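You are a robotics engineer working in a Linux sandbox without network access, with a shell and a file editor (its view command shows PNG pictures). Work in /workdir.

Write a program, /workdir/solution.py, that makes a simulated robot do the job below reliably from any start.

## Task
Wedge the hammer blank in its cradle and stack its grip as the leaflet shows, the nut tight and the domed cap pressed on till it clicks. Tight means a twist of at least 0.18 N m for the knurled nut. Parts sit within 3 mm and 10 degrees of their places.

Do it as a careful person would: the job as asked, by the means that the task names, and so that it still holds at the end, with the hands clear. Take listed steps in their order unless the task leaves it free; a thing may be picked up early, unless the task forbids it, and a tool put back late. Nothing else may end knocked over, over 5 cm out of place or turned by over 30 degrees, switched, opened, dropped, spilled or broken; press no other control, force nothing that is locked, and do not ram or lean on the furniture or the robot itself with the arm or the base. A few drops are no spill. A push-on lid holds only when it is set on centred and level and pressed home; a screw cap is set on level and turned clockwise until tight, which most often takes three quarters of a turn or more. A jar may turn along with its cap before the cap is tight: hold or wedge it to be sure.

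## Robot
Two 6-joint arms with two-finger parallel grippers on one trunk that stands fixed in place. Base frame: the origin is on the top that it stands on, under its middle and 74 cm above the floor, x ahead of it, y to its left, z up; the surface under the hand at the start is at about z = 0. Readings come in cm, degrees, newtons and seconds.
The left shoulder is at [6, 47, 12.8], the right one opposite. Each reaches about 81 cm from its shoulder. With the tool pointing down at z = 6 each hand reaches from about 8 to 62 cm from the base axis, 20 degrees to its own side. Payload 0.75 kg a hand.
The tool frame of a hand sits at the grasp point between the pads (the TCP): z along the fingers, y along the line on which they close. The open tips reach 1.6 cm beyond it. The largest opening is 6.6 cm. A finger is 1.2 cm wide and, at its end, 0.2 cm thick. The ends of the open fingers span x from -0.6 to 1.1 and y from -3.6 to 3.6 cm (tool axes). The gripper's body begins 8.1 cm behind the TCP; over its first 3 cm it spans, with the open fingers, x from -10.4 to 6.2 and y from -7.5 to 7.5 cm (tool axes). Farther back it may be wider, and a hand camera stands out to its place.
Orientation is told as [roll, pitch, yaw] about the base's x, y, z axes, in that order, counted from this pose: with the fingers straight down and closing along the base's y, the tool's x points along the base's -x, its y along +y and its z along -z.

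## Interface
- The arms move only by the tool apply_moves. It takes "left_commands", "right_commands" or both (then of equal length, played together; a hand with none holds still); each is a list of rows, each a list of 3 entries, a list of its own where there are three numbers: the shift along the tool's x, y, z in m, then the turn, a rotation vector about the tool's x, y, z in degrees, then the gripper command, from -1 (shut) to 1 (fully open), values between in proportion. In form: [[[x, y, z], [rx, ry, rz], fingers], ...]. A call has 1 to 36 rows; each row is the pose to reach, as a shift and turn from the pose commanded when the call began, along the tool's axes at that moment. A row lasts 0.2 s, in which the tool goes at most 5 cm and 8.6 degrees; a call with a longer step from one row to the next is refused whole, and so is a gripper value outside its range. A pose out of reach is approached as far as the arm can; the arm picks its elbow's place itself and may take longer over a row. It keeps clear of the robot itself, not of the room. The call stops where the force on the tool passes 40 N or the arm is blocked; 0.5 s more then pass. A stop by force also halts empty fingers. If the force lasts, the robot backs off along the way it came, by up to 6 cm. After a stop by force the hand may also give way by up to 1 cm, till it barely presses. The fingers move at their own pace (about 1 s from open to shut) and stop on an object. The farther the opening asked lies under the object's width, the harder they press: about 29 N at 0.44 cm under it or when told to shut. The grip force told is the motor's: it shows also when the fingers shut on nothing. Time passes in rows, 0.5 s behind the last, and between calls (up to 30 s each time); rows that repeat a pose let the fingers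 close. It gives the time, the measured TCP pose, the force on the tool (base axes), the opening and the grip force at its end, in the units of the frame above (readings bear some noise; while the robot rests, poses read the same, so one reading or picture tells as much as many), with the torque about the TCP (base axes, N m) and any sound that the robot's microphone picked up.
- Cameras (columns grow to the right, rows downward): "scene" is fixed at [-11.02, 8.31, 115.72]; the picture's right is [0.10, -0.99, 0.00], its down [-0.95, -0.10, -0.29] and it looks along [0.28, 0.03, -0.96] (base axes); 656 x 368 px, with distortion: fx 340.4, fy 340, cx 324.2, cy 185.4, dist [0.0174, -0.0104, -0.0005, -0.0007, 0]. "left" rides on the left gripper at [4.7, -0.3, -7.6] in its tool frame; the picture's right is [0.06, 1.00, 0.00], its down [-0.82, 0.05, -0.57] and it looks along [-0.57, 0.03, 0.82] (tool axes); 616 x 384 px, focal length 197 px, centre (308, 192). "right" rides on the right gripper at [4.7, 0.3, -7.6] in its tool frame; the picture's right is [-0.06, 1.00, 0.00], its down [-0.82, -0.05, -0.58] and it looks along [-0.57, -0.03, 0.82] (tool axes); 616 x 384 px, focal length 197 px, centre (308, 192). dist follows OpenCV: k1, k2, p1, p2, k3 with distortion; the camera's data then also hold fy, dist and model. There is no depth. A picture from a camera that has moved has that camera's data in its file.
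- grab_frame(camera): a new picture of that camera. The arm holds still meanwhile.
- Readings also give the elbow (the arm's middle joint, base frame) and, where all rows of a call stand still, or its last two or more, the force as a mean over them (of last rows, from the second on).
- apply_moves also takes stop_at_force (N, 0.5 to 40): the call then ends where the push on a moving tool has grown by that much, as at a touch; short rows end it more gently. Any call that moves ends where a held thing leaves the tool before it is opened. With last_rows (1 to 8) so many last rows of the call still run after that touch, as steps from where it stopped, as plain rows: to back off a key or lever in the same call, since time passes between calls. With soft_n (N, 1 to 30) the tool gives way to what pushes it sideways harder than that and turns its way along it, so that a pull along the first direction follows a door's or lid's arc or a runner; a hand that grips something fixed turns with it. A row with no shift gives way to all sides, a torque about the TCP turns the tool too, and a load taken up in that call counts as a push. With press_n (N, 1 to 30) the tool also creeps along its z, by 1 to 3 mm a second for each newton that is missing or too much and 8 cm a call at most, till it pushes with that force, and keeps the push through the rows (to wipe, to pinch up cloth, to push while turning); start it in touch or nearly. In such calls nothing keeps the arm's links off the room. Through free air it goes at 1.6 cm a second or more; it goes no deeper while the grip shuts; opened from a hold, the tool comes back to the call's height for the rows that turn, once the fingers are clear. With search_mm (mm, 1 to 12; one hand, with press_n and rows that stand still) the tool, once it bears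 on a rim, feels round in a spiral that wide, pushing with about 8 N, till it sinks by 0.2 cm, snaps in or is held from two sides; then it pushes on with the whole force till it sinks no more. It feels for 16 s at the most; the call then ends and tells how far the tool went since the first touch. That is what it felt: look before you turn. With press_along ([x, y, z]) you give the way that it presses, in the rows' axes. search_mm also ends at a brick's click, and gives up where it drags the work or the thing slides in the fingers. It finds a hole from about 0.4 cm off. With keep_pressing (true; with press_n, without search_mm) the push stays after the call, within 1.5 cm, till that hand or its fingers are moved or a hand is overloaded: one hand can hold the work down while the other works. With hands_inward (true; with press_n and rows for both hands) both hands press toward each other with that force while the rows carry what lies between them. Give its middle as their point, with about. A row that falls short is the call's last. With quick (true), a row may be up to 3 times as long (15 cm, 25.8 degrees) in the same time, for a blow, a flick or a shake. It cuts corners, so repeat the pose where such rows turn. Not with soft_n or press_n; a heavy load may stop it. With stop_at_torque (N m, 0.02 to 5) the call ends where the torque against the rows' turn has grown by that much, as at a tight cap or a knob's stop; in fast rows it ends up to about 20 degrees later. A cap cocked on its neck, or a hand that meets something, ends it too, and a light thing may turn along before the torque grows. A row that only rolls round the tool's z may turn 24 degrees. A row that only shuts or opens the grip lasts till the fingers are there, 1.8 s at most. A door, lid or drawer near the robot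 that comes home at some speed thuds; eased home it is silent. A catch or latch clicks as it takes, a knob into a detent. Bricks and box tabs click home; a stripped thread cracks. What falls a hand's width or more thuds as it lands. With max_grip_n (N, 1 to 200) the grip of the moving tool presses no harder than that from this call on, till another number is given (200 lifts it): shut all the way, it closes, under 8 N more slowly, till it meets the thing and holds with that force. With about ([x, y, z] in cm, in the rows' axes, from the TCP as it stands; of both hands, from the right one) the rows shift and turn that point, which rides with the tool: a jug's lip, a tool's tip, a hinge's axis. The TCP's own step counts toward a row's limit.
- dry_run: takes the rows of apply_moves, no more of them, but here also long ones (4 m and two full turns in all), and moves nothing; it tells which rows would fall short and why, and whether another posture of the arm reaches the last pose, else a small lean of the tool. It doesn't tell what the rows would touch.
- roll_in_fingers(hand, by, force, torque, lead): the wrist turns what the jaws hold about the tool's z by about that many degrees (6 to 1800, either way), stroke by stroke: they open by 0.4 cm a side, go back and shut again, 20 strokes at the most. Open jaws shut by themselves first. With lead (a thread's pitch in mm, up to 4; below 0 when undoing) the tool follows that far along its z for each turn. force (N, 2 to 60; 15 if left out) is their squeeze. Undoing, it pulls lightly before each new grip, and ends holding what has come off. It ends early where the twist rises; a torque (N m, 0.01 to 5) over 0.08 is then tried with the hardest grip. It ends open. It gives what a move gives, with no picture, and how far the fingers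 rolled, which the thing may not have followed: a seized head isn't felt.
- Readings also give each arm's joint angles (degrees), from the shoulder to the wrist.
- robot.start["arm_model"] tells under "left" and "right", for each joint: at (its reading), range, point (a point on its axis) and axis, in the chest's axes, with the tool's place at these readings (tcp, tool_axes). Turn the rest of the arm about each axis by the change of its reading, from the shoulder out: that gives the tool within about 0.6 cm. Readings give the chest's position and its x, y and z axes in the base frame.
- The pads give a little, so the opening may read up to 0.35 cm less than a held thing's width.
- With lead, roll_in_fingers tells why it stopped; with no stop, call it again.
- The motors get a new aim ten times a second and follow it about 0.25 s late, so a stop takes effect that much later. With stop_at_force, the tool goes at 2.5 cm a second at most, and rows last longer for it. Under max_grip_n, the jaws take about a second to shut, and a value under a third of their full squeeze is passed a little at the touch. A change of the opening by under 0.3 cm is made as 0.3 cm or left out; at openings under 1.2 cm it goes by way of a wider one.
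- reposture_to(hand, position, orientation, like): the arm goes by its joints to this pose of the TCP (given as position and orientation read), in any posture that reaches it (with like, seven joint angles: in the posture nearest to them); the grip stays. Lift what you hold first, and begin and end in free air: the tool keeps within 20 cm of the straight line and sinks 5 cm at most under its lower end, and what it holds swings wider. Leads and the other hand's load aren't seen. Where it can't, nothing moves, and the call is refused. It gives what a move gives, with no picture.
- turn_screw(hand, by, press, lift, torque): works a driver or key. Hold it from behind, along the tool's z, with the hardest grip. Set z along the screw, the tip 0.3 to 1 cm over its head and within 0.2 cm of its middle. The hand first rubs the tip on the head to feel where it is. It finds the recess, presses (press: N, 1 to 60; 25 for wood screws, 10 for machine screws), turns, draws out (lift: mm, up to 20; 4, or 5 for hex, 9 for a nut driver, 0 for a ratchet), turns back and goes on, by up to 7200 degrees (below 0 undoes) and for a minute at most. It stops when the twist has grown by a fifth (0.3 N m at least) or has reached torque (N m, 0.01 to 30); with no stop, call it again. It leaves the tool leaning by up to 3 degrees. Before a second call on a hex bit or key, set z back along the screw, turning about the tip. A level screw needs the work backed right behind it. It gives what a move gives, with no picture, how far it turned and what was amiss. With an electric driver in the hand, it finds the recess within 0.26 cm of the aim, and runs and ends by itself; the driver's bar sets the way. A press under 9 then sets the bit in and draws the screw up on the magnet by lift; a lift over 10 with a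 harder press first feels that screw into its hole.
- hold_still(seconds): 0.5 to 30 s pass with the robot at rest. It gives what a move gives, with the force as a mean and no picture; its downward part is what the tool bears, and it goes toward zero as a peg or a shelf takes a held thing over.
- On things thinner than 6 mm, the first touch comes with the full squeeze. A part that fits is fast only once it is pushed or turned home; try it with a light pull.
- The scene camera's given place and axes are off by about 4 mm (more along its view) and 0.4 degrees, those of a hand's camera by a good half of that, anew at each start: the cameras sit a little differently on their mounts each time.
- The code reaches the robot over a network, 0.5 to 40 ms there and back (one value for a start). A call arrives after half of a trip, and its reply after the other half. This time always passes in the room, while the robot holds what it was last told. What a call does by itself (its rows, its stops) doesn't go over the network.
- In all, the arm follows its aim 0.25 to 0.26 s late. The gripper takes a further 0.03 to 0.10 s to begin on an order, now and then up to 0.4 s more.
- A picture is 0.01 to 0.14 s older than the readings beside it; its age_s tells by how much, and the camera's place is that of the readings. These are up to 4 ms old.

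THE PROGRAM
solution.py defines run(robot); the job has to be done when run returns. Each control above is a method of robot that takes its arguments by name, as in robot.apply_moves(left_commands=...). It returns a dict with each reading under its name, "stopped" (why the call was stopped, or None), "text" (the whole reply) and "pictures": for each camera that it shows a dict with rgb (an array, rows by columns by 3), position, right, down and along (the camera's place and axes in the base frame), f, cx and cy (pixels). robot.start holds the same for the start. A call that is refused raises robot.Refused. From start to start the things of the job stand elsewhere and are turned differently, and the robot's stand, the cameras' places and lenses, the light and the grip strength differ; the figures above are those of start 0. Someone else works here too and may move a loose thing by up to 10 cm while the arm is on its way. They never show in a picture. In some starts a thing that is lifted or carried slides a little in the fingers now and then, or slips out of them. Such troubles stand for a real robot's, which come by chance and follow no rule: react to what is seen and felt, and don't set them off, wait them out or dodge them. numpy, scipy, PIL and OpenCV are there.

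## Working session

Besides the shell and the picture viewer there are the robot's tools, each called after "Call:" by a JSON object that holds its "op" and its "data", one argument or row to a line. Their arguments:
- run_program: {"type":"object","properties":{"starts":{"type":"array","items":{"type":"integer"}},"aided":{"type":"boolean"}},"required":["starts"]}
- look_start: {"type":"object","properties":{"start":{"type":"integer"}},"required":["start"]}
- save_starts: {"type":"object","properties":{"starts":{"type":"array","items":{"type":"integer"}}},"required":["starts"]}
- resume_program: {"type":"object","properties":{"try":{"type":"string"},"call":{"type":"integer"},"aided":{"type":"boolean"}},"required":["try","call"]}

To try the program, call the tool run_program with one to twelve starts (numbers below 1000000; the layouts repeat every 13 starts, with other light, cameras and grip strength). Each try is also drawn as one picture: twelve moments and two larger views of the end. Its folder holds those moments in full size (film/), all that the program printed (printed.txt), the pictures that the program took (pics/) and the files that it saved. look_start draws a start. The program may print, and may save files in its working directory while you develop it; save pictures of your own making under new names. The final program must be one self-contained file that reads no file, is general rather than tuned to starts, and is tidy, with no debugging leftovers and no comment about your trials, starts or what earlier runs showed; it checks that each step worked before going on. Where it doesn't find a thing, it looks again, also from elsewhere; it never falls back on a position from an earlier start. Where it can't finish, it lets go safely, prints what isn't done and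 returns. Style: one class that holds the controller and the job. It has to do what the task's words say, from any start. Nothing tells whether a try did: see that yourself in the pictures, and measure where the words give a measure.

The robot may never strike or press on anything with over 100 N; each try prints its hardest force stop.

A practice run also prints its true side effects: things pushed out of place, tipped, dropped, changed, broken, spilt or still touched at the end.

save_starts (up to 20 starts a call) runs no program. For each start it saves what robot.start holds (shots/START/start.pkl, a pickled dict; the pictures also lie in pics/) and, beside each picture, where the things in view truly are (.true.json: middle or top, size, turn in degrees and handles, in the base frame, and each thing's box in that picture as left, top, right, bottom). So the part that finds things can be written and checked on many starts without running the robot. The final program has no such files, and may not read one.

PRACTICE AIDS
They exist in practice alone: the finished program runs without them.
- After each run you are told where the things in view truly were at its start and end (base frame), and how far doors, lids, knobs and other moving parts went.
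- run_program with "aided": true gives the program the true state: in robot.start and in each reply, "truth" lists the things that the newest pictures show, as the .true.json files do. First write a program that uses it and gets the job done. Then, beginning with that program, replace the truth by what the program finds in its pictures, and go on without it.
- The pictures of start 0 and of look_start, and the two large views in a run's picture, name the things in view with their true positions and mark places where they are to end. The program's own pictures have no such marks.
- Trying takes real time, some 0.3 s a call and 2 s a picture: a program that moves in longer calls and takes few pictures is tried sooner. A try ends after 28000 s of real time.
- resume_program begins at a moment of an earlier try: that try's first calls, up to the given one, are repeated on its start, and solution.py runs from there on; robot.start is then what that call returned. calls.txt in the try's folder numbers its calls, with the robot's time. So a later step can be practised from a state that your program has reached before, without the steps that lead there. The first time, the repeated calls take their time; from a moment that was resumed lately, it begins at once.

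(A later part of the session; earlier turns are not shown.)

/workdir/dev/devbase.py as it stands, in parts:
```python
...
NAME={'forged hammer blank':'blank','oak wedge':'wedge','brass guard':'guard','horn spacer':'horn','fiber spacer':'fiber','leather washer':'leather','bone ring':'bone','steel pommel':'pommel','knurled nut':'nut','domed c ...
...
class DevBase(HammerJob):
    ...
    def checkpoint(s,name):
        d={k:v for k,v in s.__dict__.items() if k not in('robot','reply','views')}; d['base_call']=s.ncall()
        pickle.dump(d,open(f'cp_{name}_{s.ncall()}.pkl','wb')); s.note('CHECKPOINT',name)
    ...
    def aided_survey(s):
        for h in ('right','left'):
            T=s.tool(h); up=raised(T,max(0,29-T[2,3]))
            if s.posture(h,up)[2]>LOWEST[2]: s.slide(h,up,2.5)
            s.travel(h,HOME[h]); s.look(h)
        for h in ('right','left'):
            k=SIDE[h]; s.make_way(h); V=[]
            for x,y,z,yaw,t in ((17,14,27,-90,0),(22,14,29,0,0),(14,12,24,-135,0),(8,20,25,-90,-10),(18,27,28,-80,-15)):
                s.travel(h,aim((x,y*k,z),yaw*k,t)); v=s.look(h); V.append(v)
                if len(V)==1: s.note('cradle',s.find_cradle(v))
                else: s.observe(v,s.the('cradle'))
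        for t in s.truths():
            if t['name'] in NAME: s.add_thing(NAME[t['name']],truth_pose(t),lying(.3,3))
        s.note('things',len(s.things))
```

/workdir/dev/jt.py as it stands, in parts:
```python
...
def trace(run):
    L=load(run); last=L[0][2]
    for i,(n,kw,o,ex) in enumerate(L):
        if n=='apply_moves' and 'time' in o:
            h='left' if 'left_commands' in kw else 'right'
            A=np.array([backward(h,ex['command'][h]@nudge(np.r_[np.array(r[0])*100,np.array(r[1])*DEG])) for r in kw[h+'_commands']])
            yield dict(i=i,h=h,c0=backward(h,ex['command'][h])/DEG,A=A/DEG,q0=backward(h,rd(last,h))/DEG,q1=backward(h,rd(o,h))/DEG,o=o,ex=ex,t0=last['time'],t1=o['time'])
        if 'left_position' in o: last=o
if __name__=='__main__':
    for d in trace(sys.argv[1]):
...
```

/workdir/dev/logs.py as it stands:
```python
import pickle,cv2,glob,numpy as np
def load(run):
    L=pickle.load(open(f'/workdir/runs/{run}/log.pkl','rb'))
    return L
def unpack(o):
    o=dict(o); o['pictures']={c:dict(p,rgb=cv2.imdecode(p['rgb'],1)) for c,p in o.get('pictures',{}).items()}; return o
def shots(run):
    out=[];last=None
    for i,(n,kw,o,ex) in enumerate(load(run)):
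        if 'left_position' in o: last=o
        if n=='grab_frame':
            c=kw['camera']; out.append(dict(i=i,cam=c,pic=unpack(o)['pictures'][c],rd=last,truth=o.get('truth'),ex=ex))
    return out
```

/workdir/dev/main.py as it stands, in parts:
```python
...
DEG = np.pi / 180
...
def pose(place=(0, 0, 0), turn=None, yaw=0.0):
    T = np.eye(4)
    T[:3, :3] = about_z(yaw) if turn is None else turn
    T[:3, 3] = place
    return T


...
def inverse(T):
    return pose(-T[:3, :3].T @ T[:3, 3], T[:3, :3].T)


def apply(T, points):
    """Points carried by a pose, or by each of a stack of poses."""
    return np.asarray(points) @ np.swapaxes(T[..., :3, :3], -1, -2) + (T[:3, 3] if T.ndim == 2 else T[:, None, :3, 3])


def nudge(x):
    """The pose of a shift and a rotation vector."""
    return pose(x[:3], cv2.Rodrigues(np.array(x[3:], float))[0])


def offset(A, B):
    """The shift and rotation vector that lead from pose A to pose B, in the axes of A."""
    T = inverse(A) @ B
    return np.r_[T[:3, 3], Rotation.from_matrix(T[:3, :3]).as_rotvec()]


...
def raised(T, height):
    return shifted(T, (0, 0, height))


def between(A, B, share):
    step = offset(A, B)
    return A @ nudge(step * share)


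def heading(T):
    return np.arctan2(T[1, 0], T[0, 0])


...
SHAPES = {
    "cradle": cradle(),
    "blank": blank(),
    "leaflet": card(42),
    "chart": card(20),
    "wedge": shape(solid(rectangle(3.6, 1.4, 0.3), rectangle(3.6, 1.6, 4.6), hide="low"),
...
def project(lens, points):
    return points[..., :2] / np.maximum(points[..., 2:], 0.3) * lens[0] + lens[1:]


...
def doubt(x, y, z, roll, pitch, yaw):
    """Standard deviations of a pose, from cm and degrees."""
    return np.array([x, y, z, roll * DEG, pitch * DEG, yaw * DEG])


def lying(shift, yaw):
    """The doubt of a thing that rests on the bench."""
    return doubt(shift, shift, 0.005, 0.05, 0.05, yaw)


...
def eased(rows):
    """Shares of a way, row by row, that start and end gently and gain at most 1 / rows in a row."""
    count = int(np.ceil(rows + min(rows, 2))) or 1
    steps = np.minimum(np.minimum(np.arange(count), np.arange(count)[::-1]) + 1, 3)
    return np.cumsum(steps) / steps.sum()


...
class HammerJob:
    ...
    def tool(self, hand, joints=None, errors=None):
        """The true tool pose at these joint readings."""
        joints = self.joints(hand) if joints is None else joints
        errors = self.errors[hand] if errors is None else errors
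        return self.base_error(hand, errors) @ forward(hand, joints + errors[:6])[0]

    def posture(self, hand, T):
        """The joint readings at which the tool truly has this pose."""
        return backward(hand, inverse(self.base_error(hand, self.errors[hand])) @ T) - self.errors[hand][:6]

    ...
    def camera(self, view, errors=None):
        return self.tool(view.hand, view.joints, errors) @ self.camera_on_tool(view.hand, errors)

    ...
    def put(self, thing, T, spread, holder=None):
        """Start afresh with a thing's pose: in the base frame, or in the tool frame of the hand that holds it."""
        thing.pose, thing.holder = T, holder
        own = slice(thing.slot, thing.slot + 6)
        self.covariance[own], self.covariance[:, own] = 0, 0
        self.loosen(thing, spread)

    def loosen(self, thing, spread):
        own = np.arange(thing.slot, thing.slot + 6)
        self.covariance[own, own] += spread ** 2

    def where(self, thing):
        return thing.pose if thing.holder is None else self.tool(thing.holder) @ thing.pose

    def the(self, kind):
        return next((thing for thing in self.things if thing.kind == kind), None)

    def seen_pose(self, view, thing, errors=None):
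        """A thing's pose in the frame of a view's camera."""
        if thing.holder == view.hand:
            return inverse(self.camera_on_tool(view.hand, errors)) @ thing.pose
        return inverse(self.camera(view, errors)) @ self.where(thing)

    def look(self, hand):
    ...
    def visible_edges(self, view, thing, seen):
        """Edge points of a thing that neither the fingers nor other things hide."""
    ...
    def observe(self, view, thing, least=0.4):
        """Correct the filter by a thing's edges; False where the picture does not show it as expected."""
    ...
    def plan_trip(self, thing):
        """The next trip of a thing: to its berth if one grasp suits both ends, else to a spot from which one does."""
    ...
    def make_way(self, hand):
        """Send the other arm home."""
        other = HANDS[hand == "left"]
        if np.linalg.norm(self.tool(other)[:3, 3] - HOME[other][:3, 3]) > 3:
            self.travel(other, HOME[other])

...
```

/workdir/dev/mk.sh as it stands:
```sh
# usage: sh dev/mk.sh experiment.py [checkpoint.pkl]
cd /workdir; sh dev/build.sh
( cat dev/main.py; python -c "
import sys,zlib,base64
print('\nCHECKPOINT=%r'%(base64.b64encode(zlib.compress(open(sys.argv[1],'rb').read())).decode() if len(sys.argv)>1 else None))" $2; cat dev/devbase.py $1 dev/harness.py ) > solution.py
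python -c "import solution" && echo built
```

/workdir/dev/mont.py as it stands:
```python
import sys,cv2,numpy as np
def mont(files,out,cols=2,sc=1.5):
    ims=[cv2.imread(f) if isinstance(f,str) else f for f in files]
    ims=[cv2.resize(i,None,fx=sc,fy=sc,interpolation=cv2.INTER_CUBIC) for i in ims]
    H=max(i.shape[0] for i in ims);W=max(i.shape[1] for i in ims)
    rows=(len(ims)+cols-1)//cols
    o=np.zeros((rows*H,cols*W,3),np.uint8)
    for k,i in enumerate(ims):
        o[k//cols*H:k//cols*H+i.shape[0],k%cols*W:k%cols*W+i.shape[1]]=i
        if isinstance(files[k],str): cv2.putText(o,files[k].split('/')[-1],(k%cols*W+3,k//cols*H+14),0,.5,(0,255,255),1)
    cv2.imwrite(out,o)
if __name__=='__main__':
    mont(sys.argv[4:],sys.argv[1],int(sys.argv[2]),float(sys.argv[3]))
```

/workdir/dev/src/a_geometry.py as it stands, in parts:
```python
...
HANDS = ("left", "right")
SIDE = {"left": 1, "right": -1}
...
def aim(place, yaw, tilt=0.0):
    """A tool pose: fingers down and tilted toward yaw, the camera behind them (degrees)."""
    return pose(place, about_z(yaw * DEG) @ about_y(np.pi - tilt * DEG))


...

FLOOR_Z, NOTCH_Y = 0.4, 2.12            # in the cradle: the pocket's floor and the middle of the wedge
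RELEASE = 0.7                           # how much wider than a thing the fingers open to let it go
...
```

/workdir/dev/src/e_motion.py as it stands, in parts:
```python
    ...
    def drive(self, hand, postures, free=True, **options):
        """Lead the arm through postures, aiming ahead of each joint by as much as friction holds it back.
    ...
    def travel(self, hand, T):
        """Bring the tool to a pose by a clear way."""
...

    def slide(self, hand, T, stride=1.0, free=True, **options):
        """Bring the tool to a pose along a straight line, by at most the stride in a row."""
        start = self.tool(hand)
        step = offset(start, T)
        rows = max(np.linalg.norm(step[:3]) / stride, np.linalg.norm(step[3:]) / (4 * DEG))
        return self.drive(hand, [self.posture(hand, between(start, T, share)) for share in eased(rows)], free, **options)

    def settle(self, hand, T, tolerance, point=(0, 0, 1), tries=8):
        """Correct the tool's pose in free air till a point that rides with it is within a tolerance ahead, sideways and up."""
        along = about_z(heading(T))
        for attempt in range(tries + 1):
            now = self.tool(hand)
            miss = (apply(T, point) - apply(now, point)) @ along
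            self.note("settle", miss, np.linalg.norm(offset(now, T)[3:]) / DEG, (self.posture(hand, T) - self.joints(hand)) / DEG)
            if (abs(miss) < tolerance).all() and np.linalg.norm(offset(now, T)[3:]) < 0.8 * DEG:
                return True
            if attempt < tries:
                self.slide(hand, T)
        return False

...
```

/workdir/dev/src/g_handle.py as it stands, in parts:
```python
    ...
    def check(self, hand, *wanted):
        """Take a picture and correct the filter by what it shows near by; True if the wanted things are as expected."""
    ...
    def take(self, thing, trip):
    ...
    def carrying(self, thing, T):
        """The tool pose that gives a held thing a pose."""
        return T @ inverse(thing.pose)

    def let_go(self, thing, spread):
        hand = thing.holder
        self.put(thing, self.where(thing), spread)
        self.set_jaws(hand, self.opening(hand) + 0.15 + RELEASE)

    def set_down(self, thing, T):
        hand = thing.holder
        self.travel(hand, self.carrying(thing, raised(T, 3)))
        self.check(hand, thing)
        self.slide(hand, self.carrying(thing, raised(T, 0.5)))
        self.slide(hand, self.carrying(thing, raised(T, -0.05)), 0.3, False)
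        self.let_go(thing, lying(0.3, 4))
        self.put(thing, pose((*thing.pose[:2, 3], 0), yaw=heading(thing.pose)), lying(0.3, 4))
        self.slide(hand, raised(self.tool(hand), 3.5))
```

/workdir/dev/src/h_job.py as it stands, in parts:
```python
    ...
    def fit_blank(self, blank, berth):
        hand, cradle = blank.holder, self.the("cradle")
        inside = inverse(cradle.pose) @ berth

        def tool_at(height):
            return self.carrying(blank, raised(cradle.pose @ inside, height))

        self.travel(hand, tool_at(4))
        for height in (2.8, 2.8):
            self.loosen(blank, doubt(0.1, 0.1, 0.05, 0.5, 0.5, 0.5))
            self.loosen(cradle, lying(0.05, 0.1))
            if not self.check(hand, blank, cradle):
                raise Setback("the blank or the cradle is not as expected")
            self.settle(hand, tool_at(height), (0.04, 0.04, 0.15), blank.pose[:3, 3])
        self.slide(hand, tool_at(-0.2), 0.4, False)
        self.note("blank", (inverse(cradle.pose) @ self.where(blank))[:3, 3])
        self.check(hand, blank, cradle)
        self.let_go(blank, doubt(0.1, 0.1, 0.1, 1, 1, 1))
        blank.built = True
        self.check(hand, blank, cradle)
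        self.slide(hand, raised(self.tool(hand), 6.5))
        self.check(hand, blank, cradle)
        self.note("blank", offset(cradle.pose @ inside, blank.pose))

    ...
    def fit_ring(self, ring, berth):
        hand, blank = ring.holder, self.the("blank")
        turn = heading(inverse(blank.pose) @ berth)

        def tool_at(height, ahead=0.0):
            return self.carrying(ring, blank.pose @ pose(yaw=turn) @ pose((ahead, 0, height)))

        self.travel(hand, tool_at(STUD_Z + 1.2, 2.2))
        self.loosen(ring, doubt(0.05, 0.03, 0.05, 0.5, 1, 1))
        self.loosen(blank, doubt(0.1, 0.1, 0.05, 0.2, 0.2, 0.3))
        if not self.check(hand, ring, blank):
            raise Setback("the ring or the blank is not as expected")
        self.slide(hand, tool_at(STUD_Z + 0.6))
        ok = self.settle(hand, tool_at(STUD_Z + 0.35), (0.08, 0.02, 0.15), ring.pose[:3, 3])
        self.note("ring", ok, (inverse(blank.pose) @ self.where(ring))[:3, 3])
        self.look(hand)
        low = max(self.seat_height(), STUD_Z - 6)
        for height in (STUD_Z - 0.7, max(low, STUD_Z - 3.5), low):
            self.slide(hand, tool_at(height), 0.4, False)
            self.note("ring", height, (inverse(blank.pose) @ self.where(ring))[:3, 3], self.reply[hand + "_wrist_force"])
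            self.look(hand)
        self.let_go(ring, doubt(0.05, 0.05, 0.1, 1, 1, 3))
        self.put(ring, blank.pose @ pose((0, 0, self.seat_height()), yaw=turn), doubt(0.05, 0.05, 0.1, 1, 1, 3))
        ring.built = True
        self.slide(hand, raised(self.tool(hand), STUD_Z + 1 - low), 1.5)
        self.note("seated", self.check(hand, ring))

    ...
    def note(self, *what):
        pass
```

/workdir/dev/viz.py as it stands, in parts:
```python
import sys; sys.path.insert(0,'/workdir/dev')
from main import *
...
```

View /workdir/tmp/a.png

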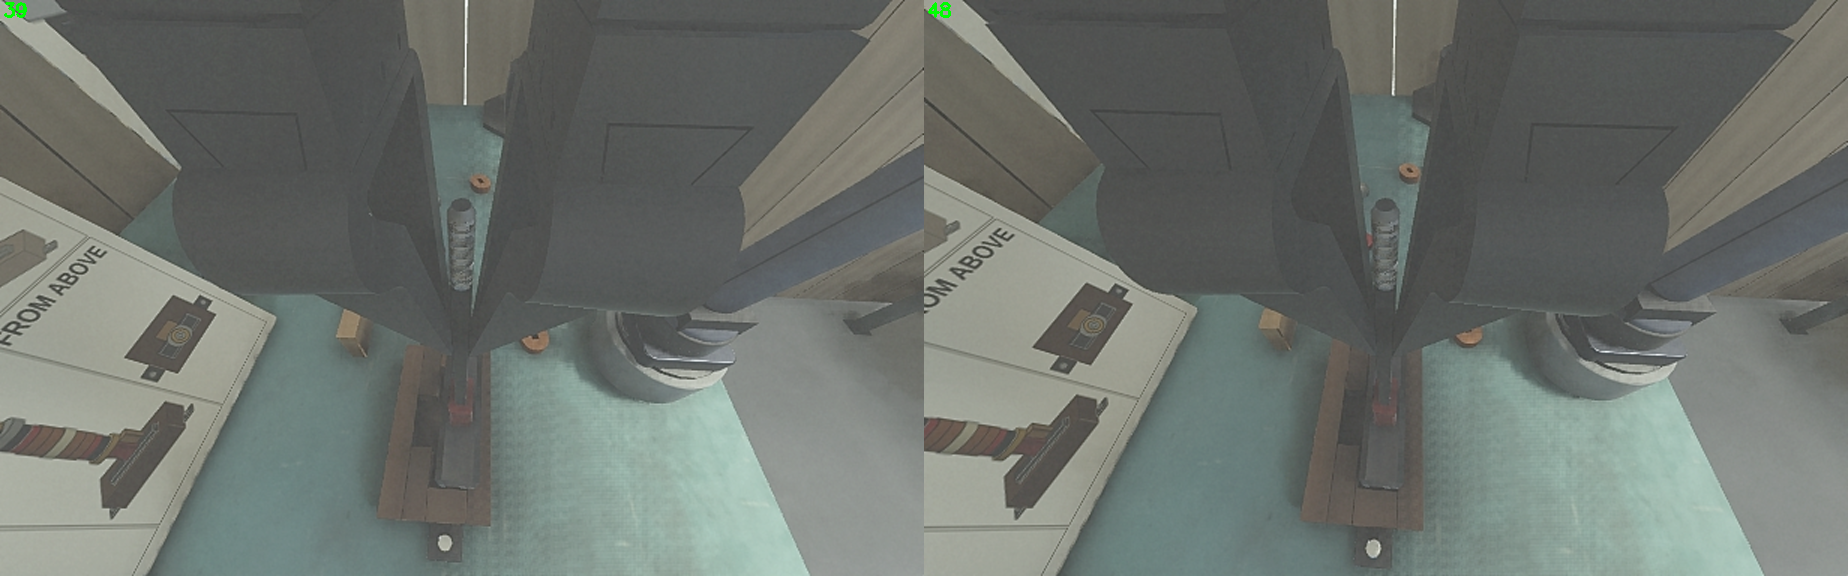

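```bash
cd /workdir && python - <<'E'
import re
p='dev/src/e_motion.py'; s=open(p).read()
old=s[s.index("    def slide(self"):s.index("    def settle(")]
new='''    def slide(self, hand, *poses, stride=1.0, free=True, **options):
        """Bring the tool through poses along straight lines, by at most the stride in a row."""
        postures = []
        for start, end in zip((self.tool(hand),) + poses, poses):
            step = offset(start, end)
            rows = max(np.linalg.norm(step[:3]) / stride, np.linalg.norm(step[3:]) / (4 * DEG))
            postures += [self.posture(hand, between(start, end, share)) for share in eased(rows)]
        return self.drive(hand, postures, free, **options)

'''
s=s.replace(old,new); open(p,'w').write(s)
p='dev/src/g_handle.py'; s=open(p).read(); s=s.replace("-0.05)), 0.3, False)","-0.05)), stride=0.3, free=False)"); open(p,'w').write(s)
p='dev/src/h_job.py'; s=open(p).read(); s=s.replace(", 0.4, False)",", stride=0.4, free=False)").replace("- low), 1.5)","- low), stride=1.5)"); open(p,'w').write(s)
p='dev/devbase.py'; s=open(p).read(); s=s.replace("s.slide(h,up,2.5)","s.slide(h,up,stride=2.5)")
s+='''    def true(s,kind):
        o=next(o for n,kw,o,ex in s.robot.log[::-1] if n=='grab_frame')
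        return [(t['centre'],t.get('yaw'),t['size']) for t in o.get('truth') or [] if NAME.get(t['name'])==kind]
'''
open(p,'w').write(s)
E
cat > dev/e6.py <<'E'
class Dev(DevBase):
    def main(s):
        blank,cradle=s.the('blank'),s.the('cradle')
        trip=s.plan_trip(blank); s.take(blank,trip); hand=trip.hand
        flip=pose(yaw=heading(inverse(cradle.pose)@trip.end))
        corner=np.array([4.25,-1.3,0]); RIM=2.77
        def tool_at(x,y,z,roll=0,pitch=0):
            R=nudge(np.array([0,0,0,roll*DEG,pitch*DEG,0]))
            return s.carrying(blank,cradle.pose@pose(corner+(x,y,RIM+z))@R@pose(-corner)@flip)
        def at():
            T=inverse(cradle.pose)@s.where(blank)@inverse(flip)
            return apply(T,corner)-corner-(0,0,RIM),offset(np.eye(4),T)[3:]/DEG
        s.travel(hand,tool_at(-.25,.25,1.3,8,3.5))
        s.checkpoint('above')
        for rep in range(5):
            s.loosen(blank,doubt(0.1,0.03,0.2,0.5,2,0.5)); s.loosen(cradle,lying(0.05,0.1))
            s.note('seen',s.check(hand,blank,cradle),at(),s.true('blank'))
            s.settle(hand,tool_at(-.25,.25,.3,8,3.5),(.13,.13,.13),apply(blank.pose@inverse(flip),corner),tries=5)
            s.note('ready',at())
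            s.slide(hand,tool_at(-.25,.25,-.28,8,3.5),stride=.3); s.note('dipped',at())
            s.slide(hand,tool_at(.22,-.22,-.3,8,3.5),stride=.2,free=False); s.note('slid',at(),s.reply[hand+'_wrist_force'])
            s.slide(hand,tool_at(.25,-.25,-.55,4,3),tool_at(.3,-.25,-1.0,1,2),stride=.3,free=False); s.note('in',at(),s.reply[hand+'_wrist_force'])
            s.loosen(blank,doubt(0.1,0.03,0.2,0.5,2,0.5))
            s.note('seen',s.check(hand,blank,cradle),at(),s.true('blank'))
            if rep<4:
                s.slide(hand,tool_at(0,0,.3,1,1),tool_at(-.25,.25,1.3,8,3.5),stride=.5)
        if at()[0][2]<-.6:
            s.slide(hand,tool_at(0,-.05,-2.6),stride=.4,free=False); s.note('floor',at(),s.reply[hand+'_wrist_force'])
            s.note('seen',s.check(hand,blank,cradle),at(),s.true('blank'))
            s.let_go(blank,doubt(0.1,0.1,0.1,1,1,1)); blank.built=True
            s.note('seen',s.check(hand,blank,cradle),at(),s.true('blank'))
            s.slide(hand,raised(s.tool(hand),6.5))
            s.note('seen',s.check(hand,blank,cradle),at(),s.true('blank'))
            s.checkpoint('wedge')
E
sh dev/mk.sh dev/e6.py runs/008_start0/cp_blank_27.pkl
```

```text
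built
```

Call:
{"op": "resume_program", "data": {
  "try": "008_start0",
  "call": 27,
  "aided": true
}}

```text
start 0: the program ran to its end; ended at 148 s after 60 calls; force stops 0; side effects: none; picture: runs/011_start0/film.png
truly, at the start (base frame, cm): forged hammer blank middle [32.8, 23.6, 9.4], turned -85.0 degrees; oak wedge middle [27.5, 0.5, 2.3], turned -88.0 degrees; brass guard middle [1.3, -15.9, 0.4], turned -136.0 degrees; horn spacer middle [1.9, 18.5, 0.5], turned -65.0 degrees; fiber spacer middle [21.9, -11.4, 0.4], turned -127.0 degrees; leather washer middle [22.6, 41.6, 0.6], turned -90.0 degrees; leather washer middle [10.6, -0.8, 0.6], turned -78.0 degrees; bone ring middle [-0.7, 26.7, 0.6], turned -66.0 degrees; leather washer middle [16.4, -25.2, 0.6], turned -62.0 degrees; leather washer middle [11.1, 22.4, 0.6], turned -142.0 degrees; fiber spacer middle [19.0, 36.3, 0.4], turned -75.0 degrees; horn spacer middle [0.9, -10.0, 0.5], turned -97.0 degrees; steel pommel middle [25.0, 26.4, 0.5], turned -134.0 degrees; knurled nut middle [22.7, -2.9, 0.6], turned -61.0 degrees; domed cap middle [22.6, -20.9, 0.8], turned -70.0 degrees; mug middle [49.0, -39.5, 4.8], turned -99.0 degrees
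truly, at the end (base frame, cm): forged hammer blank middle [18.1, 8.0, 10.2], turned -90.0 degrees; oak wedge middle [27.5, 0.5, 2.3], turned -88.0 degrees; brass guard middle [1.3, -15.9, 0.4], turned -136.0 degrees; horn spacer middle [1.9, 18.5, 0.5], turned -65.0 degrees; fiber spacer middle [21.9, -11.4, 0.4], turned -127.0 degrees; leather washer middle [10.6, -0.8, 0.6], turned -78.0 degrees; bone ring middle [-0.7, 26.7, 0.6], turned -66.0 degrees; leather washer middle [16.4, -25.2, 0.6], turned -62.0 degrees; leather washer middle [11.1, 22.4, 0.6], turned -142.0 degrees; fiber spacer middle [19.0, 36.3, 0.4], turned -75.0 degrees; horn spacer middle [0.9, -10.0, 0.5], turned -97.0 degrees; steel pommel middle [25.0, 26.4, 0.5], turned -134.0 degrees; knurled nut middle [22.7, -2.9, 0.6], turned -61.0 degrees; domed cap middle [22.6, -20.9, 0.8], turned -70.0 degrees; grip chart middle [40.1, -17.6, 13.3], turned -105.0 degrees; mug middle [49.0, -39.5, 4.8], turned -99.0 degrees
calls 60 real 89 cpu 2
```

```bash
cd /workdir && grep -v "  fit [^bc]" runs/011_start0/notes.txt | cut -c1-200; RAW=1 BASE=27 python dev/pics.py 011_start0 5 1.6 200,420,120,384 38-90
```

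```text
29 57s   fit blank 0.62 206 1 [-0.08 -0.5  -0.03] [ 0.02 -0.09  0.29]
29 57s   fit cradle 0.90 66 0 [-0.02  0.02 -0.02] [-0.03  0.01  0.04]
30 60s settle [-0.07  0.08  0.29] 0.21 [-0.15 -0.26 -0.25 -0.05  0.3  -0.09]
31 60s   fit blank 0.64 265 1 [-0.01  0.02 -0.01] [ 0.04 -0.08 -0.04]
31 60s   fit cradle 0.97 16 1 [-0.04 -0.02  0.03] [-0.02  0.    0.01]
32 62s settle [ 0.08  0.13 -0.1 ] 0.34 [-0.12 -0.18  0.42  0.11 -0.19  0.17]
33 63s settle [-0.09 -0.03  0.18] 0.40 [ 0.08 -0.14 -0.19 -0.24  0.02  0.05]
34 64s settle [ 0.07  0.14 -0.1 ] 0.22 [-0.16 -0.09  0.31  0.12 -0.04 -0.17]
37 67s   fit blank 0.70 254 0 [0.04 0.03 0.04] [ 0.06 -0.22 -0.03]
37 67s   fit cradle 0.85 40 0 [-0.02  0.01  0.02] [-0.03  0.01  0.05]
38 73s CHECKPOINT above
39 73s   fit blank 0.55 254 1 [ 0.   -0.04  0.04] [-0.14 -0.09 -0.1 ]
39 73s   fit cradle 0.85 190 1 [0.   0.02 0.07] [ 0.07 -0.05 -0.1 ]
39 73s seen True (array([-0.09, -0.19,  1.75]), array([ 7.34,  2.86, -0.01])) [([16.5, 7.7, 14.2], -90.0, [8.5, 2.6, 18.8])]
39 73s settle [ 0.15 -0.45 -1.45] 0.92 [-0.01  0.71  1.83  0.77 -1.99 -0.39]
40 74s settle [ 0.1  -0.08  0.14] 0.16 [ 0.01 -0.29  0.15  0.14  0.06 -0.03]
41 76s settle [-0.34  0.13  0.25] 0.78 [-0.01 -0.3  -0.05 -0.27 -0.39  0.14]
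42 77s settle [ 0.31 -0.08  0.04] 0.32 [ 0.   -0.31  0.37  0.19  0.18 -0.12]
43 78s settle [ 0.03 -0.09  0.06] 0.21 [-0.01 -0.   -0.09  0.16  0.13 -0.14]
43 78s ready (array([-0.22,  0.16,  0.24]), array([ 7.85,  3.45, -0.13]))
44 80s dipped (array([-0.24,  0.38, -0.08]), array([ 8.35,  3.44, -0.16]))
45 82s slid (array([-0.07,  0.09, -0.42]), array([8.06, 4.14, 0.22])) [0.3, 2.1, -6.3]
46 85s in (array([ 0.24,  0.05, -1.02]), array([1.36, 2.16, 0.33])) [1.6, -5.7, -2.1]
47 85s   fit blank 0.60 253 3 [-0.18  0.02  0.01] [ 0.09  0.8  -0.06]
47 85s   fit cradle 0.83 206 1 [0.03 0.01 0.02] [-0.   -0.    0.04]
47 85s seen True (array([ 0.04,  0.05, -1.08]), array([1.45, 2.96, 0.25])) [([17.7, 7.5, 11.3], -90.0, [8.5, 2.6, 18.8])]
49 88s   fit blank 0.61 260 0 [-0.02 -0.02  0.  ] [-0.11  0.11  0.03]
49 88s   fit cradle 0.82 217 0 [-0.    0.    0.04] [ 0.   -0.03 -0.04]
49 88s seen True (array([-0.49,  0.34,  1.11]), array([7.82, 4.11, 0.26])) [([16.9, 7.8, 13.6], -89.0, [8.5, 2.6, 18.8])]
49 88s settle [-0.24  0.09 -0.81] 0.69 [-0.23 -0.17  1.85  0.09 -2.28 -0.26]
50 90s settle [ 0.34  0.16 -0.09] 0.52 [-0.19 -0.11  0.27  0.07  0.35 -0.05]
51 91s settle [-0.32 -0.19  0.1 ] 0.43 [ 0.09  0.18 -0.39  0.11 -0.2  -0.02]
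52 92s settle [-0.06  0.12 -0.  ] 0.38 [ 0.12 -0.06  0.05 -0.35 -0.13  0.05]
52 92s ready (array([-0.32,  0.37,  0.3 ]), array([ 8.33,  3.68, -0.09]))
53 94s dipped (array([-0.18,  0.3 , -0.2 ]), array([8.02, 3.29, 0.09]))
54 96s slid (array([ 0.12, -0.15, -0.25]), array([8.04, 3.58, 0.29])) [-1.0, -0.1, -4.8]
55 99s in (array([ 0.33, -0.01, -0.8 ]), array([ 1.52,  1.9 , -0.12])) [0.6, -1.0, -3.0]
56 99s   fit blank 0.59 254 1 [-0.01  0.04 -0.  ] [0.2  0.31 0.08]
56 99s   fit cradle 0.80 202 1 [ 0.03 -0.02  0.01] [-0.    0.01  0.02]
56 99s seen True (array([ 0.31,  0.04, -0.83]), array([ 1.72,  2.21, -0.05])) [([17.7, 7.5, 11.5], -90.0, [8.5, 2.6, 18.8])]
58 103s   fit blank 0.56 267 6 [-0.26 -0.03  0.  ] [-0.13  0.78  0.11]
58 103s   fit cradle 0.85 192 1 [0.   0.01 0.02] [ 0.07 -0.02  0.1 ]
58 103s seen True (array([-0.55, -0.12,  1.08]), array([7.44, 4.46, 0.04])) [([16.6, 7.8, 13.7], -90.0, [8.5, 2.6, 18.8])]
58 103s settle [-0.3  -0.37 -0.78] 1.12 [ 0.12 -0.38  2.16  0.42 -2.82 -0.19]
59 104s settle [ 0.25  0.32 -0.19] 0.54 [-0.18  0.02  0.25 -0.24  0.24 -0.11]
60 106s settle [-0.    0.06 -0.05] 0.10 [-0.08  0.06  0.01 -0.01 -0.   -0.16]
60 106s ready (array([-0.25,  0.31,  0.35]), array([ 8.02,  3.45, -0.08]))
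61 108s dipped (array([-0.19,  0.15, -0.15]), array([ 8.03,  3.45, -0.01]))
62 110s slid (array([ 0.1 , -0.09, -0.23]), array([ 8.04,  3.44, -0.01])) [-0.8, 5.1, -7.3]
63 113s in (array([ 0.36,  0.11, -0.5 ]), array([ 1.82,  1.49, -0.02])) [-0.2, 0.0, -2.1]
64 113s   fit blank 0.57 261 0 [ 0.01 -0.01 -0.05] [-0.04 -0.04  0.01]
64 113s   fit cradle 0.82 202 0 [ 0.   -0.01 -0.  ] [ 0.01  0.01 -0.01]
64 113s seen True (array([ 0.37,  0.1 , -0.55]), array([1.78, 1.44, 0.  ])) [([17.7, 7.5, 11.8], -90.0, [8.5, 2.6, 18.8])]
66 116s   fit blank 0.56 266 0 [ 0.06 -0.01  0.01] [-0.02 -0.2  -0.06]
66 116s   fit cradle 0.83 231 0 [-0.01  0.03  0.02] [0.02 0.   0.07]
66 116s seen True (array([-0.03,  0.49,  1.36]), array([8.24, 3.12, 0.1 ])) [([17.0, 7.6, 13.9], -89.0, [8.5, 2.6, 18.8])]
66 116s settle [ 0.22  0.23 -1.06] 0.47 [-0.12  0.19  1.71 -0.16 -1.45 -0.25]
67 118s settle [-0.48 -0.18  0.23] 0.66 [ 0.02  0.16 -0.58  0.14 -0.23 -0.01]
68 119s settle [-0.1  -0.15  0.04] 0.15 [ 0.06  0.18 -0.31  0.14  0.08  0.06]
69 120s settle [-0.05  0.02 -0.12] 0.21 [-0.12  0.21 -0.06  0.07 -0.03 -0.33]
69 120s ready (array([-0.3 ,  0.27,  0.42]), array([ 7.94,  3.41, -0.18]))
70 122s dipped (array([-0.05,  0.28, -0.29]), array([ 7.94,  3.3 , -0.32]))
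71 124s slid (array([ 0.22, -0.05, -0.25]), array([8.48, 3.48, 0.29])) [0.0, 1.0, -5.3]
72 128s in (array([ 0.23, -0.04, -1.01]), array([ 1.45,  2.13, -0.01])) [0.8, -2.3, -4.8]
73 128s   fit blank 0.61 259 5 [-0.01  0.08 -0.04] [ 0.32  0.29 -0.1 ]
73 128s   fit cradle 0.80 209 0 [ 0.   -0.01 -0.02] [ 0.01  0.   -0.  ]
73 128s seen True (array([ 0.21,  0.03, -1.06]), array([ 1.75,  2.42, -0.11])) [([17.7, 7.5, 11.4], -90.0, [8.5, 2.6, 18.8])]
75 131s   fit blank 0.58 264 3 [-0.06 -0.06 -0.05] [-0.26 -0.5   0.04]
75 131s   fit cradle 0.85 223 0 [ 0.02 -0.    0.03] [ 0.01 -0.01 -0.05]
75 131s seen True (array([-0.35,  0.26,  1.21]), array([7.88, 3.03, 0.24])) [([16.8, 7.8, 13.8], -89.0, [8.5, 2.6, 18.8])]
75 131s settle [-0.1   0.01 -0.91] 0.54 [-0.2   0.87  0.53  0.21 -0.93 -0.14]
76 132s settle [-0.08 -0.15 -0.08] 0.23 [ 0.14  0.05  0.1   0.09 -0.31  0.27]
77 134s settle [ 0.09 -0.06 -0.04] 0.18 [ 0.16 -0.01  0.08 -0.08  0.03  0.04]
77 134s ready (array([-0.16,  0.19,  0.34]), array([ 8.1 ,  3.4 , -0.12]))
78 135s dipped (array([-0.51,  0.11, -0.43]), array([ 7.69,  3.92, -0.09]))
79 138s slid (array([ 0.3 ,  0.  , -0.16]), array([8.32, 3.49, 0.06])) [-0.6, 1.6, -4.7]
80 141s in (array([ 0.46,  0.06, -0.72]), array([ 1.49,  1.63, -0.03])) [0.0, 0.9, -5.7]
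81 141s   fit blank 0.54 253 1 [-0.08 -0.   -0.12] [ 0.02  0.3  -0.07]
81 141s   fit cradle 0.80 203 0 [-0.03 -0.01  0.  ] [0.03 0.01 0.03]
81 141s seen True (array([ 0.39,  0.06, -0.86]), array([ 1.49,  1.92, -0.11])) [([17.7, 7.3, 11.7], -90.0, [8.5, 2.6, 18.8])]
82 144s floor (array([ 0.38,  0.16, -2.08]), array([ 0.38, -0.73, -0.36])) [-0.3, 1.1, -3.6]
83 144s   fit blank 0.55 248 3 [-0.02 -0.03 -0.01] [-0.13  0.06  0.14]
83 144s   fit cradle 0.88 209 0 [-0.02  0.    0.01] [ 0.02 -0.01  0.01]
83 144s seen True (array([ 0.38,  0.15, -2.09]), array([ 0.29, -0.66, -0.24])) [([18.0, 7.8, 10.3], -90.0, [8.5, 2.6, 18.8])]
85 145s   fit blank 0.59 273 1 [-0.13 -0.13 -0.02] [-0.35 -0.44  0.28]
85 145s   fit cradle 0.84 223 1 [ 0.01 -0.02  0.02] [ 0.01 -0.   -0.  ]
85 145s seen True (array([ 0.25,  0.06, -2.08]), array([-0.04, -1.11,  0.04])) [([18.1, 8.0, 10.2], -90.0, [8.5, 2.6, 18.8])]
87 148s   fit blank 0.59 198 3 [-0.07  0.01  0.05] [ 0.08 -0.22  0.09]
87 148s   fit cradle 0.86 205 2 [ 0.06 -0.01  0.01] [-0.01 -0.03 -0.04]
87 148s seen True (array([ 0.21,  0.07, -2.01]), array([ 0.02, -1.29,  0.13])) [([18.1, 8.0, 10.2], -90.0, [8.5, 2.6, 18.8])]
87 148s CHECKPOINT wedge
```

View /workdir/tmp/a.png

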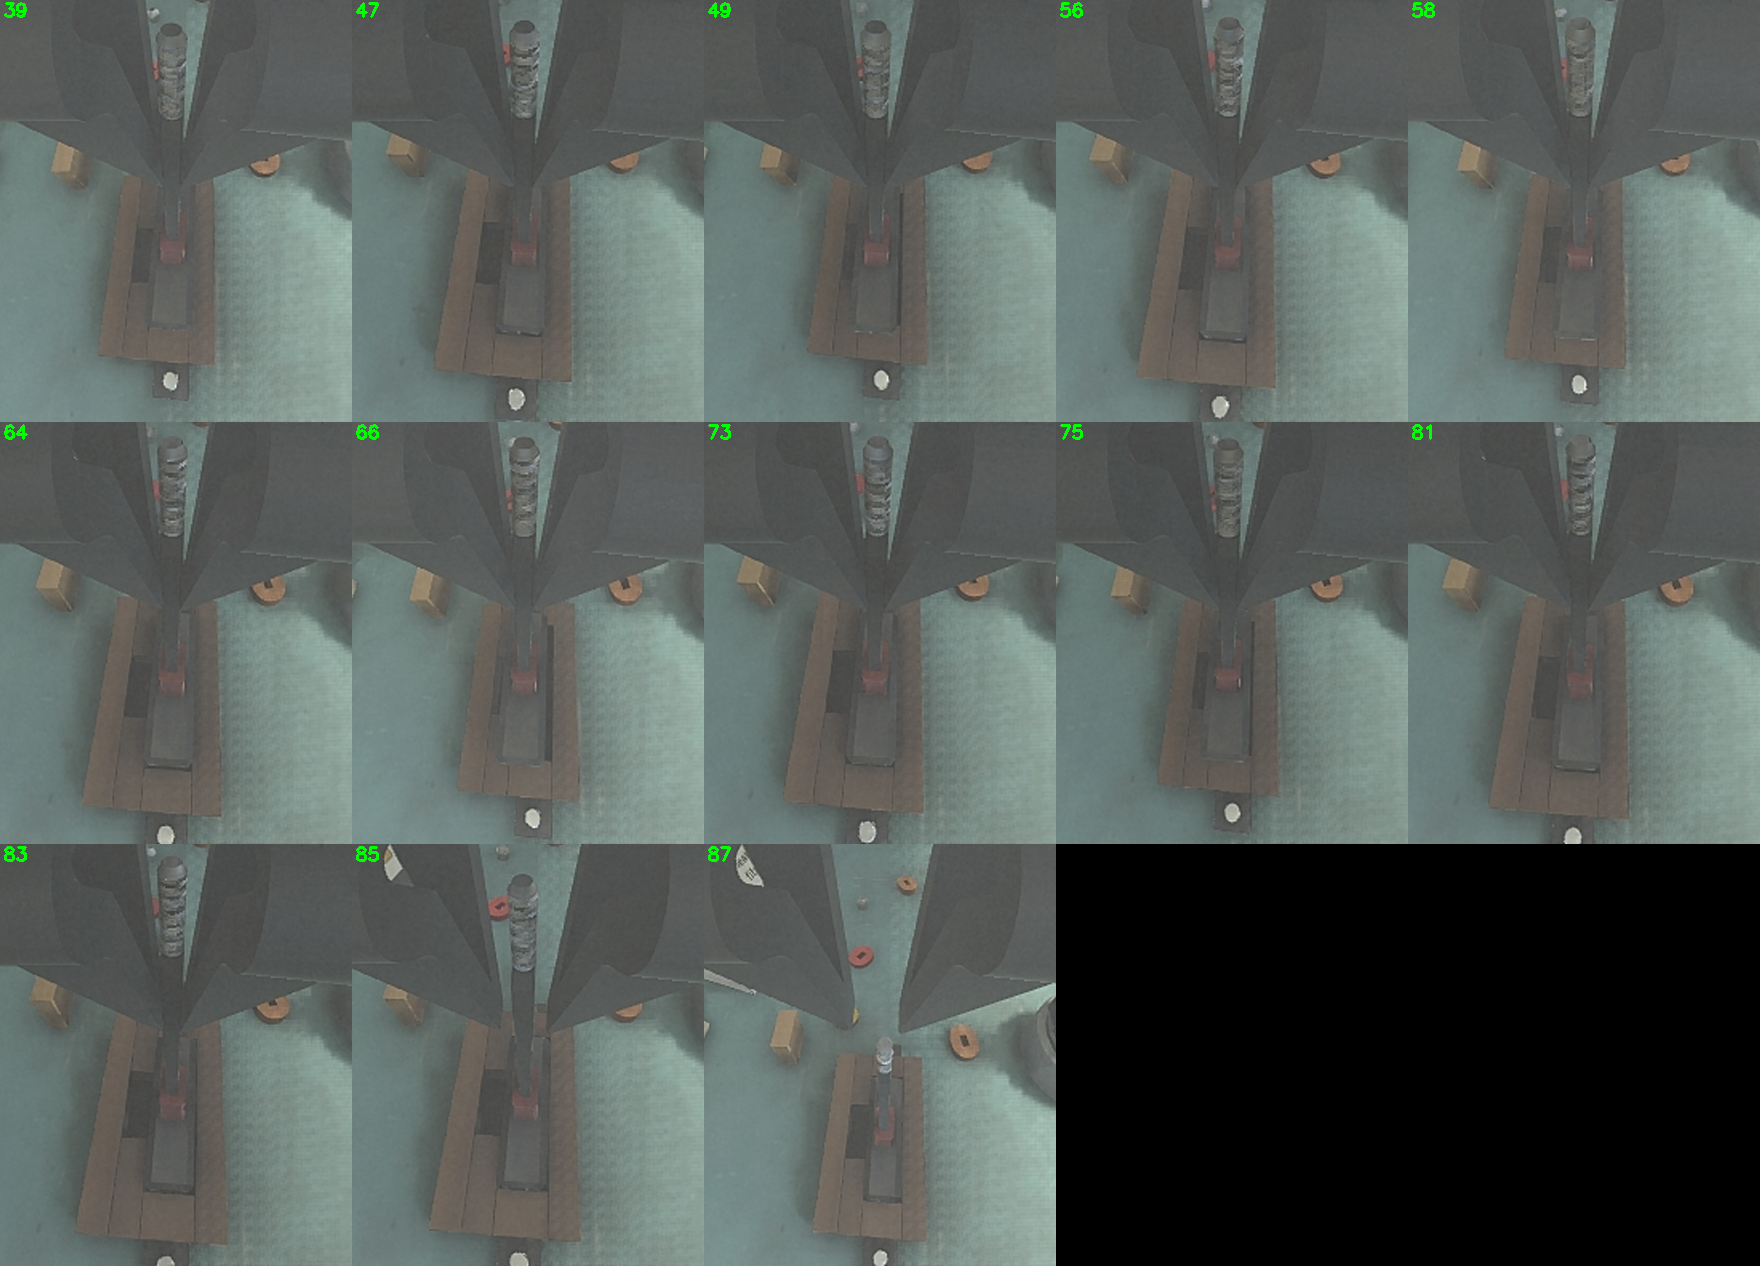

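```bash
cd /workdir && sed -i 's/^FLOOR_Z, NOTCH_Y = 0.4, 2.12 /FLOOR_Z, NOTCH_Y = 0.8, 2.12 /' dev/src/a_geometry.py && cat > dev/e7.py <<'E'
class Dev(DevBase):
    def main(s):
        blank,cradle=s.the('blank'),s.the('cradle')
        s.put(blank,cradle.pose@pose((0,0,FLOOR_Z)),doubt(.05,.05,.01,.1,.1,.3))
        c=cradle.pose[:3,3]
        for h in HANDS:
            s.make_way(h); k=SIDE[h]
            for dx,dy,z,yaw,t in ((0,3,22,-90,10),(0,8,17,-90,30),(-3,9,12,-60,40),(3,9,12,-120,30),(-3,2,23,-20,10),(3,3,23,-160,0),(0,9,7,-90,30)):
                try:
                    s.travel(h,aim((c[0]+dx,c[1]+k*dy,z),yaw*k,t)); v=s.look(h); s.observe(v,cradle); s.note(h,dx,dy,z,yaw,t)
                except Setback as e: s.note(e)
E
sh dev/mk.sh dev/e7.py runs/011_start0/cp_wedge_87.pkl
```

```text
built
```

Call:
{"op": "resume_program", "data": {
  "try": "011_start0",
  "call": 87,
  "aided": true
}}

```text
start 0: the program ran to its end; ended at 212 s after 27 calls; force stops 0; side effects: none; picture: runs/012_start0/film.png
truly, at the start (base frame, cm): forged hammer blank middle [32.8, 23.6, 9.4], turned -85.0 degrees; oak wedge middle [27.5, 0.5, 2.3], turned -88.0 degrees; brass guard middle [1.3, -15.9, 0.4], turned -136.0 degrees; horn spacer middle [1.9, 18.5, 0.5], turned -65.0 degrees; fiber spacer middle [21.9, -11.4, 0.4], turned -127.0 degrees; leather washer middle [22.6, 41.6, 0.6], turned -90.0 degrees; leather washer middle [10.6, -0.8, 0.6], turned -78.0 degrees; bone ring middle [-0.7, 26.7, 0.6], turned -66.0 degrees; leather washer middle [16.4, -25.2, 0.6], turned -62.0 degrees; leather washer middle [11.1, 22.4, 0.6], turned -142.0 degrees; fiber spacer middle [19.0, 36.3, 0.4], turned -75.0 degrees; horn spacer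 middle [0.9, -10.0, 0.5], turned -97.0 degrees; steel pommel middle [25.0, 26.4, 0.5], turned -134.0 degrees; knurled nut middle [22.7, -2.9, 0.6], turned -61.0 degrees; domed cap middle [22.6, -20.9, 0.8], turned -70.0 degrees; mug middle [49.0, -39.5, 4.8], turned -99.0 degrees
truly, at the end (base frame, cm): forged hammer blank middle [18.1, 8.0, 10.2], turned -90.0 degrees; oak wedge middle [27.5, 0.5, 2.3], turned -88.0 degrees; brass guard middle [1.3, -15.9, 0.4], turned -136.0 degrees; horn spacer middle [1.9, 18.5, 0.5], turned -65.0 degrees; fiber spacer middle [21.9, -11.4, 0.4], turned -127.0 degrees; leather washer middle [22.6, 41.6, 0.6], turned -90.0 degrees; leather washer middle [10.6, -0.8, 0.6], turned -78.0 degrees; bone ring middle [-0.7, 26.7, 0.6], turned -66.0 degrees; leather washer middle [16.4, -25.2, 0.6], turned -62.0 degrees; leather washer middle [11.1, 22.4, 0.6], turned -142.0 degrees; fiber spacer middle [19.0, 36.3, 0.4], turned -75.0 degrees; horn spacer middle [0.9, -10.0, 0.5], turned -97.0 degrees; steel pommel middle [25.0, 26.4, 0.5], turned -134.0 degrees; knurled nut middle [22.7, -2.9, 0.6], turned -61.0 degrees; domed cap middle [22.6, -20.9, 0.8], turned -70.0 degrees; grip chart middle [40.1, -17.6, 13.3], turned -105.0 degrees
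calls 27 real 51 cpu 4
```

```bash
cd /workdir && grep -v "  fit [^bc]" runs/012_start0/notes.txt | cut -c1-120; cat > dev/zoom.py <<'E'
# usage: zoom.py run kind cols size calls... : crops around a thing (first of the kind that is held, else last built, else first) with its edges
import sys,os;sys.path.insert(0,'/workdir/dev')
from viz import *
def views(run,calls,base=0):
    L=load(run); want=[]
    for a in calls:
        if '-' in a: p,q=map(int,a.split('-')); want+=[i for i in range(p,q+1) if 0<i-base<len(L) and L[i-base][0]=='grab_frame']
        else: want.append(int(a))
    for c in want:
        i=c-base; n,kw,o,ex=L[i]; h=kw['camera']; rd=next(L[k][2] for k in range(i,-1,-1) if 'left_position' in L[k][2])
        ex=L[min(i+1,len(L)-1)][3]
        j=HammerJob.__new__(HammerJob); j.reply=rd; j.errors=ex['errors']; j.mount=ex['mount']; j.covariance=np.zeros((36,36)); j.last_look={h:np.zeros(6)}
        j.random=np.random.default_rng(0)
        j.things=[SimpleNamespace(kind=k,pose=T,holder=hd,built=b) for k,T,hd,b in ex['things']]
        class R:
            @staticmethod
            def grab_frame(camera): return unpack(o)
        j.robot=R; yield c,j,HammerJob.look(j,h)
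def crop(j,v,centre,radius,size,things,gamma=.8):
    p=apply(inverse(j.camera(v)),centre); u=project(v.lens,p); r=max(radius*v.lens[0]/max(p[2],1),12); sc=size/2/r
    M=np.array([[-sc,0,size/2+sc*u[0]],[0,-sc,size/2+sc*u[1]]]); im=cv2.warpAffine(v.rgb[:,:,::-1],M,(size,size),flags=cv2.INTER_CUBIC).astype(float)
    lo,hi=np.percentile(im[im>0],(.5,99.5)) if (im>0).any() else (0,255); im=(255*np.clip((im-lo)/(hi-lo+1),0,1)**gamma).astype(np.uint8)
    for t in things:
        if t.holder not in (None,v.hand): continue
        seen=j.seen_pose(v,t); P,_=j.visible_edges(v,t,seen)
        for w in project(v.lens,apply(seen,P))@M[:,:2].T+M[:,2]: cv2.circle(im,(int(round(w[0])),int(round(w[1]))),1,(0,255,255) if t.holder is None else (255,0,255),-1)
    return im
if __name__=='__main__':
    run,kind,cols,size=sys.argv[1],sys.argv[2],int(sys.argv[3]),int(sys.argv[4]); out=[]
    for c,j,v in views(run,sys.argv[5:],int(os.environ.get('BASE',0))):
        k=kind.split(':')
        t=sorted([t for t in j.things if t.kind==k[0] or k[0]=='held' and t.holder==v.hand],key=lambda t:(t.holder is None,not t.built))
        if not t: continue
        t=t[0]; m=SHAPES[t.kind]
        im=crop(j,v,apply(j.where(t),m.middle if len(k)<2 else (0,0,float(k[1]))),m.radius*1.1 if len(k)<3 else float(k[2]),size,[] if os.environ.get('RAW') else j.things)
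        cv2.putText(im,str(c),(3,16),0,.6,(0,255,0),2); out.append(im)
    mont(out,'/workdir/tmp/a.png',cols,1)
E
BASE=87 python dev/zoom.py 012_start0 blank:16.5:3.5 5 380 88-120
```

```text
89 150s   fit cradle 0.87 231 1 [0.04 0.01 0.  ] [ 0.01 -0.05 -0.03]
89 150s left 0 3 22 -90 10
91 152s   fit cradle 0.87 227 1 [ 0.02  0.05 -0.  ] [0.02 0.05 0.04]
91 152s left 0 8 17 -90 30
93 156s   fit cradle 0.89 264 1 [ 0.06  0.04 -0.  ] [ 0.01  0.06 -0.03]
93 156s left -3 9 12 -60 40
95 160s   fit cradle 0.88 215 1 [-0.02 -0.02 -0.03] [0.03 0.05 0.14]
95 160s left 3 9 12 -120 30
97 166s   fit cradle 0.89 216 1 [ 0.01 -0.08 -0.01] [-0.08 -0.02 -0.01]
97 166s left -3 2 23 -20 10
99 172s   fit cradle 0.90 196 0 [-0.04  0.    0.01] [-0.    0.03  0.  ]
99 172s left 3 3 23 -160 0
101 178s   fit cradle 0.83 151 1 [-0.01  0.04 -0.  ] [0.01 0.05 0.04]
101 178s left 0 9 7 -90 30
104 188s   fit cradle 0.90 228 1 [ 0.06 -0.05  0.07] [-0.   -0.12 -0.02]
104 188s right 0 3 22 -90 10
106 190s   fit cradle 0.86 233 0 [-0.01  0.03 -0.02] [ 0.01 -0.05  0.02]
106 190s right 0 8 17 -90 30
108 193s   fit cradle 0.88 273 1 [-0.07  0.06  0.04] [ 0.04 -0.02  0.04]
108 193s right -3 9 12 -60 40
110 198s   fit cradle 0.84 241 0 [-0.01  0.01  0.01] [-0.02 -0.02 -0.05]
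110 198s right 3 9 12 -120 30
112 203s   fit cradle 0.87 222 0 [-0.01 -0.04  0.03] [-0.04  0.01  0.03]
112 203s right -3 2 23 -20 10
112 203s the right arm has no clear way
114 212s   fit cradle 0.84 233 1 [ 0.03  0.03 -0.01] [ 0.01 -0.07  0.02]
114 212s right 0 9 7 -90 30
```

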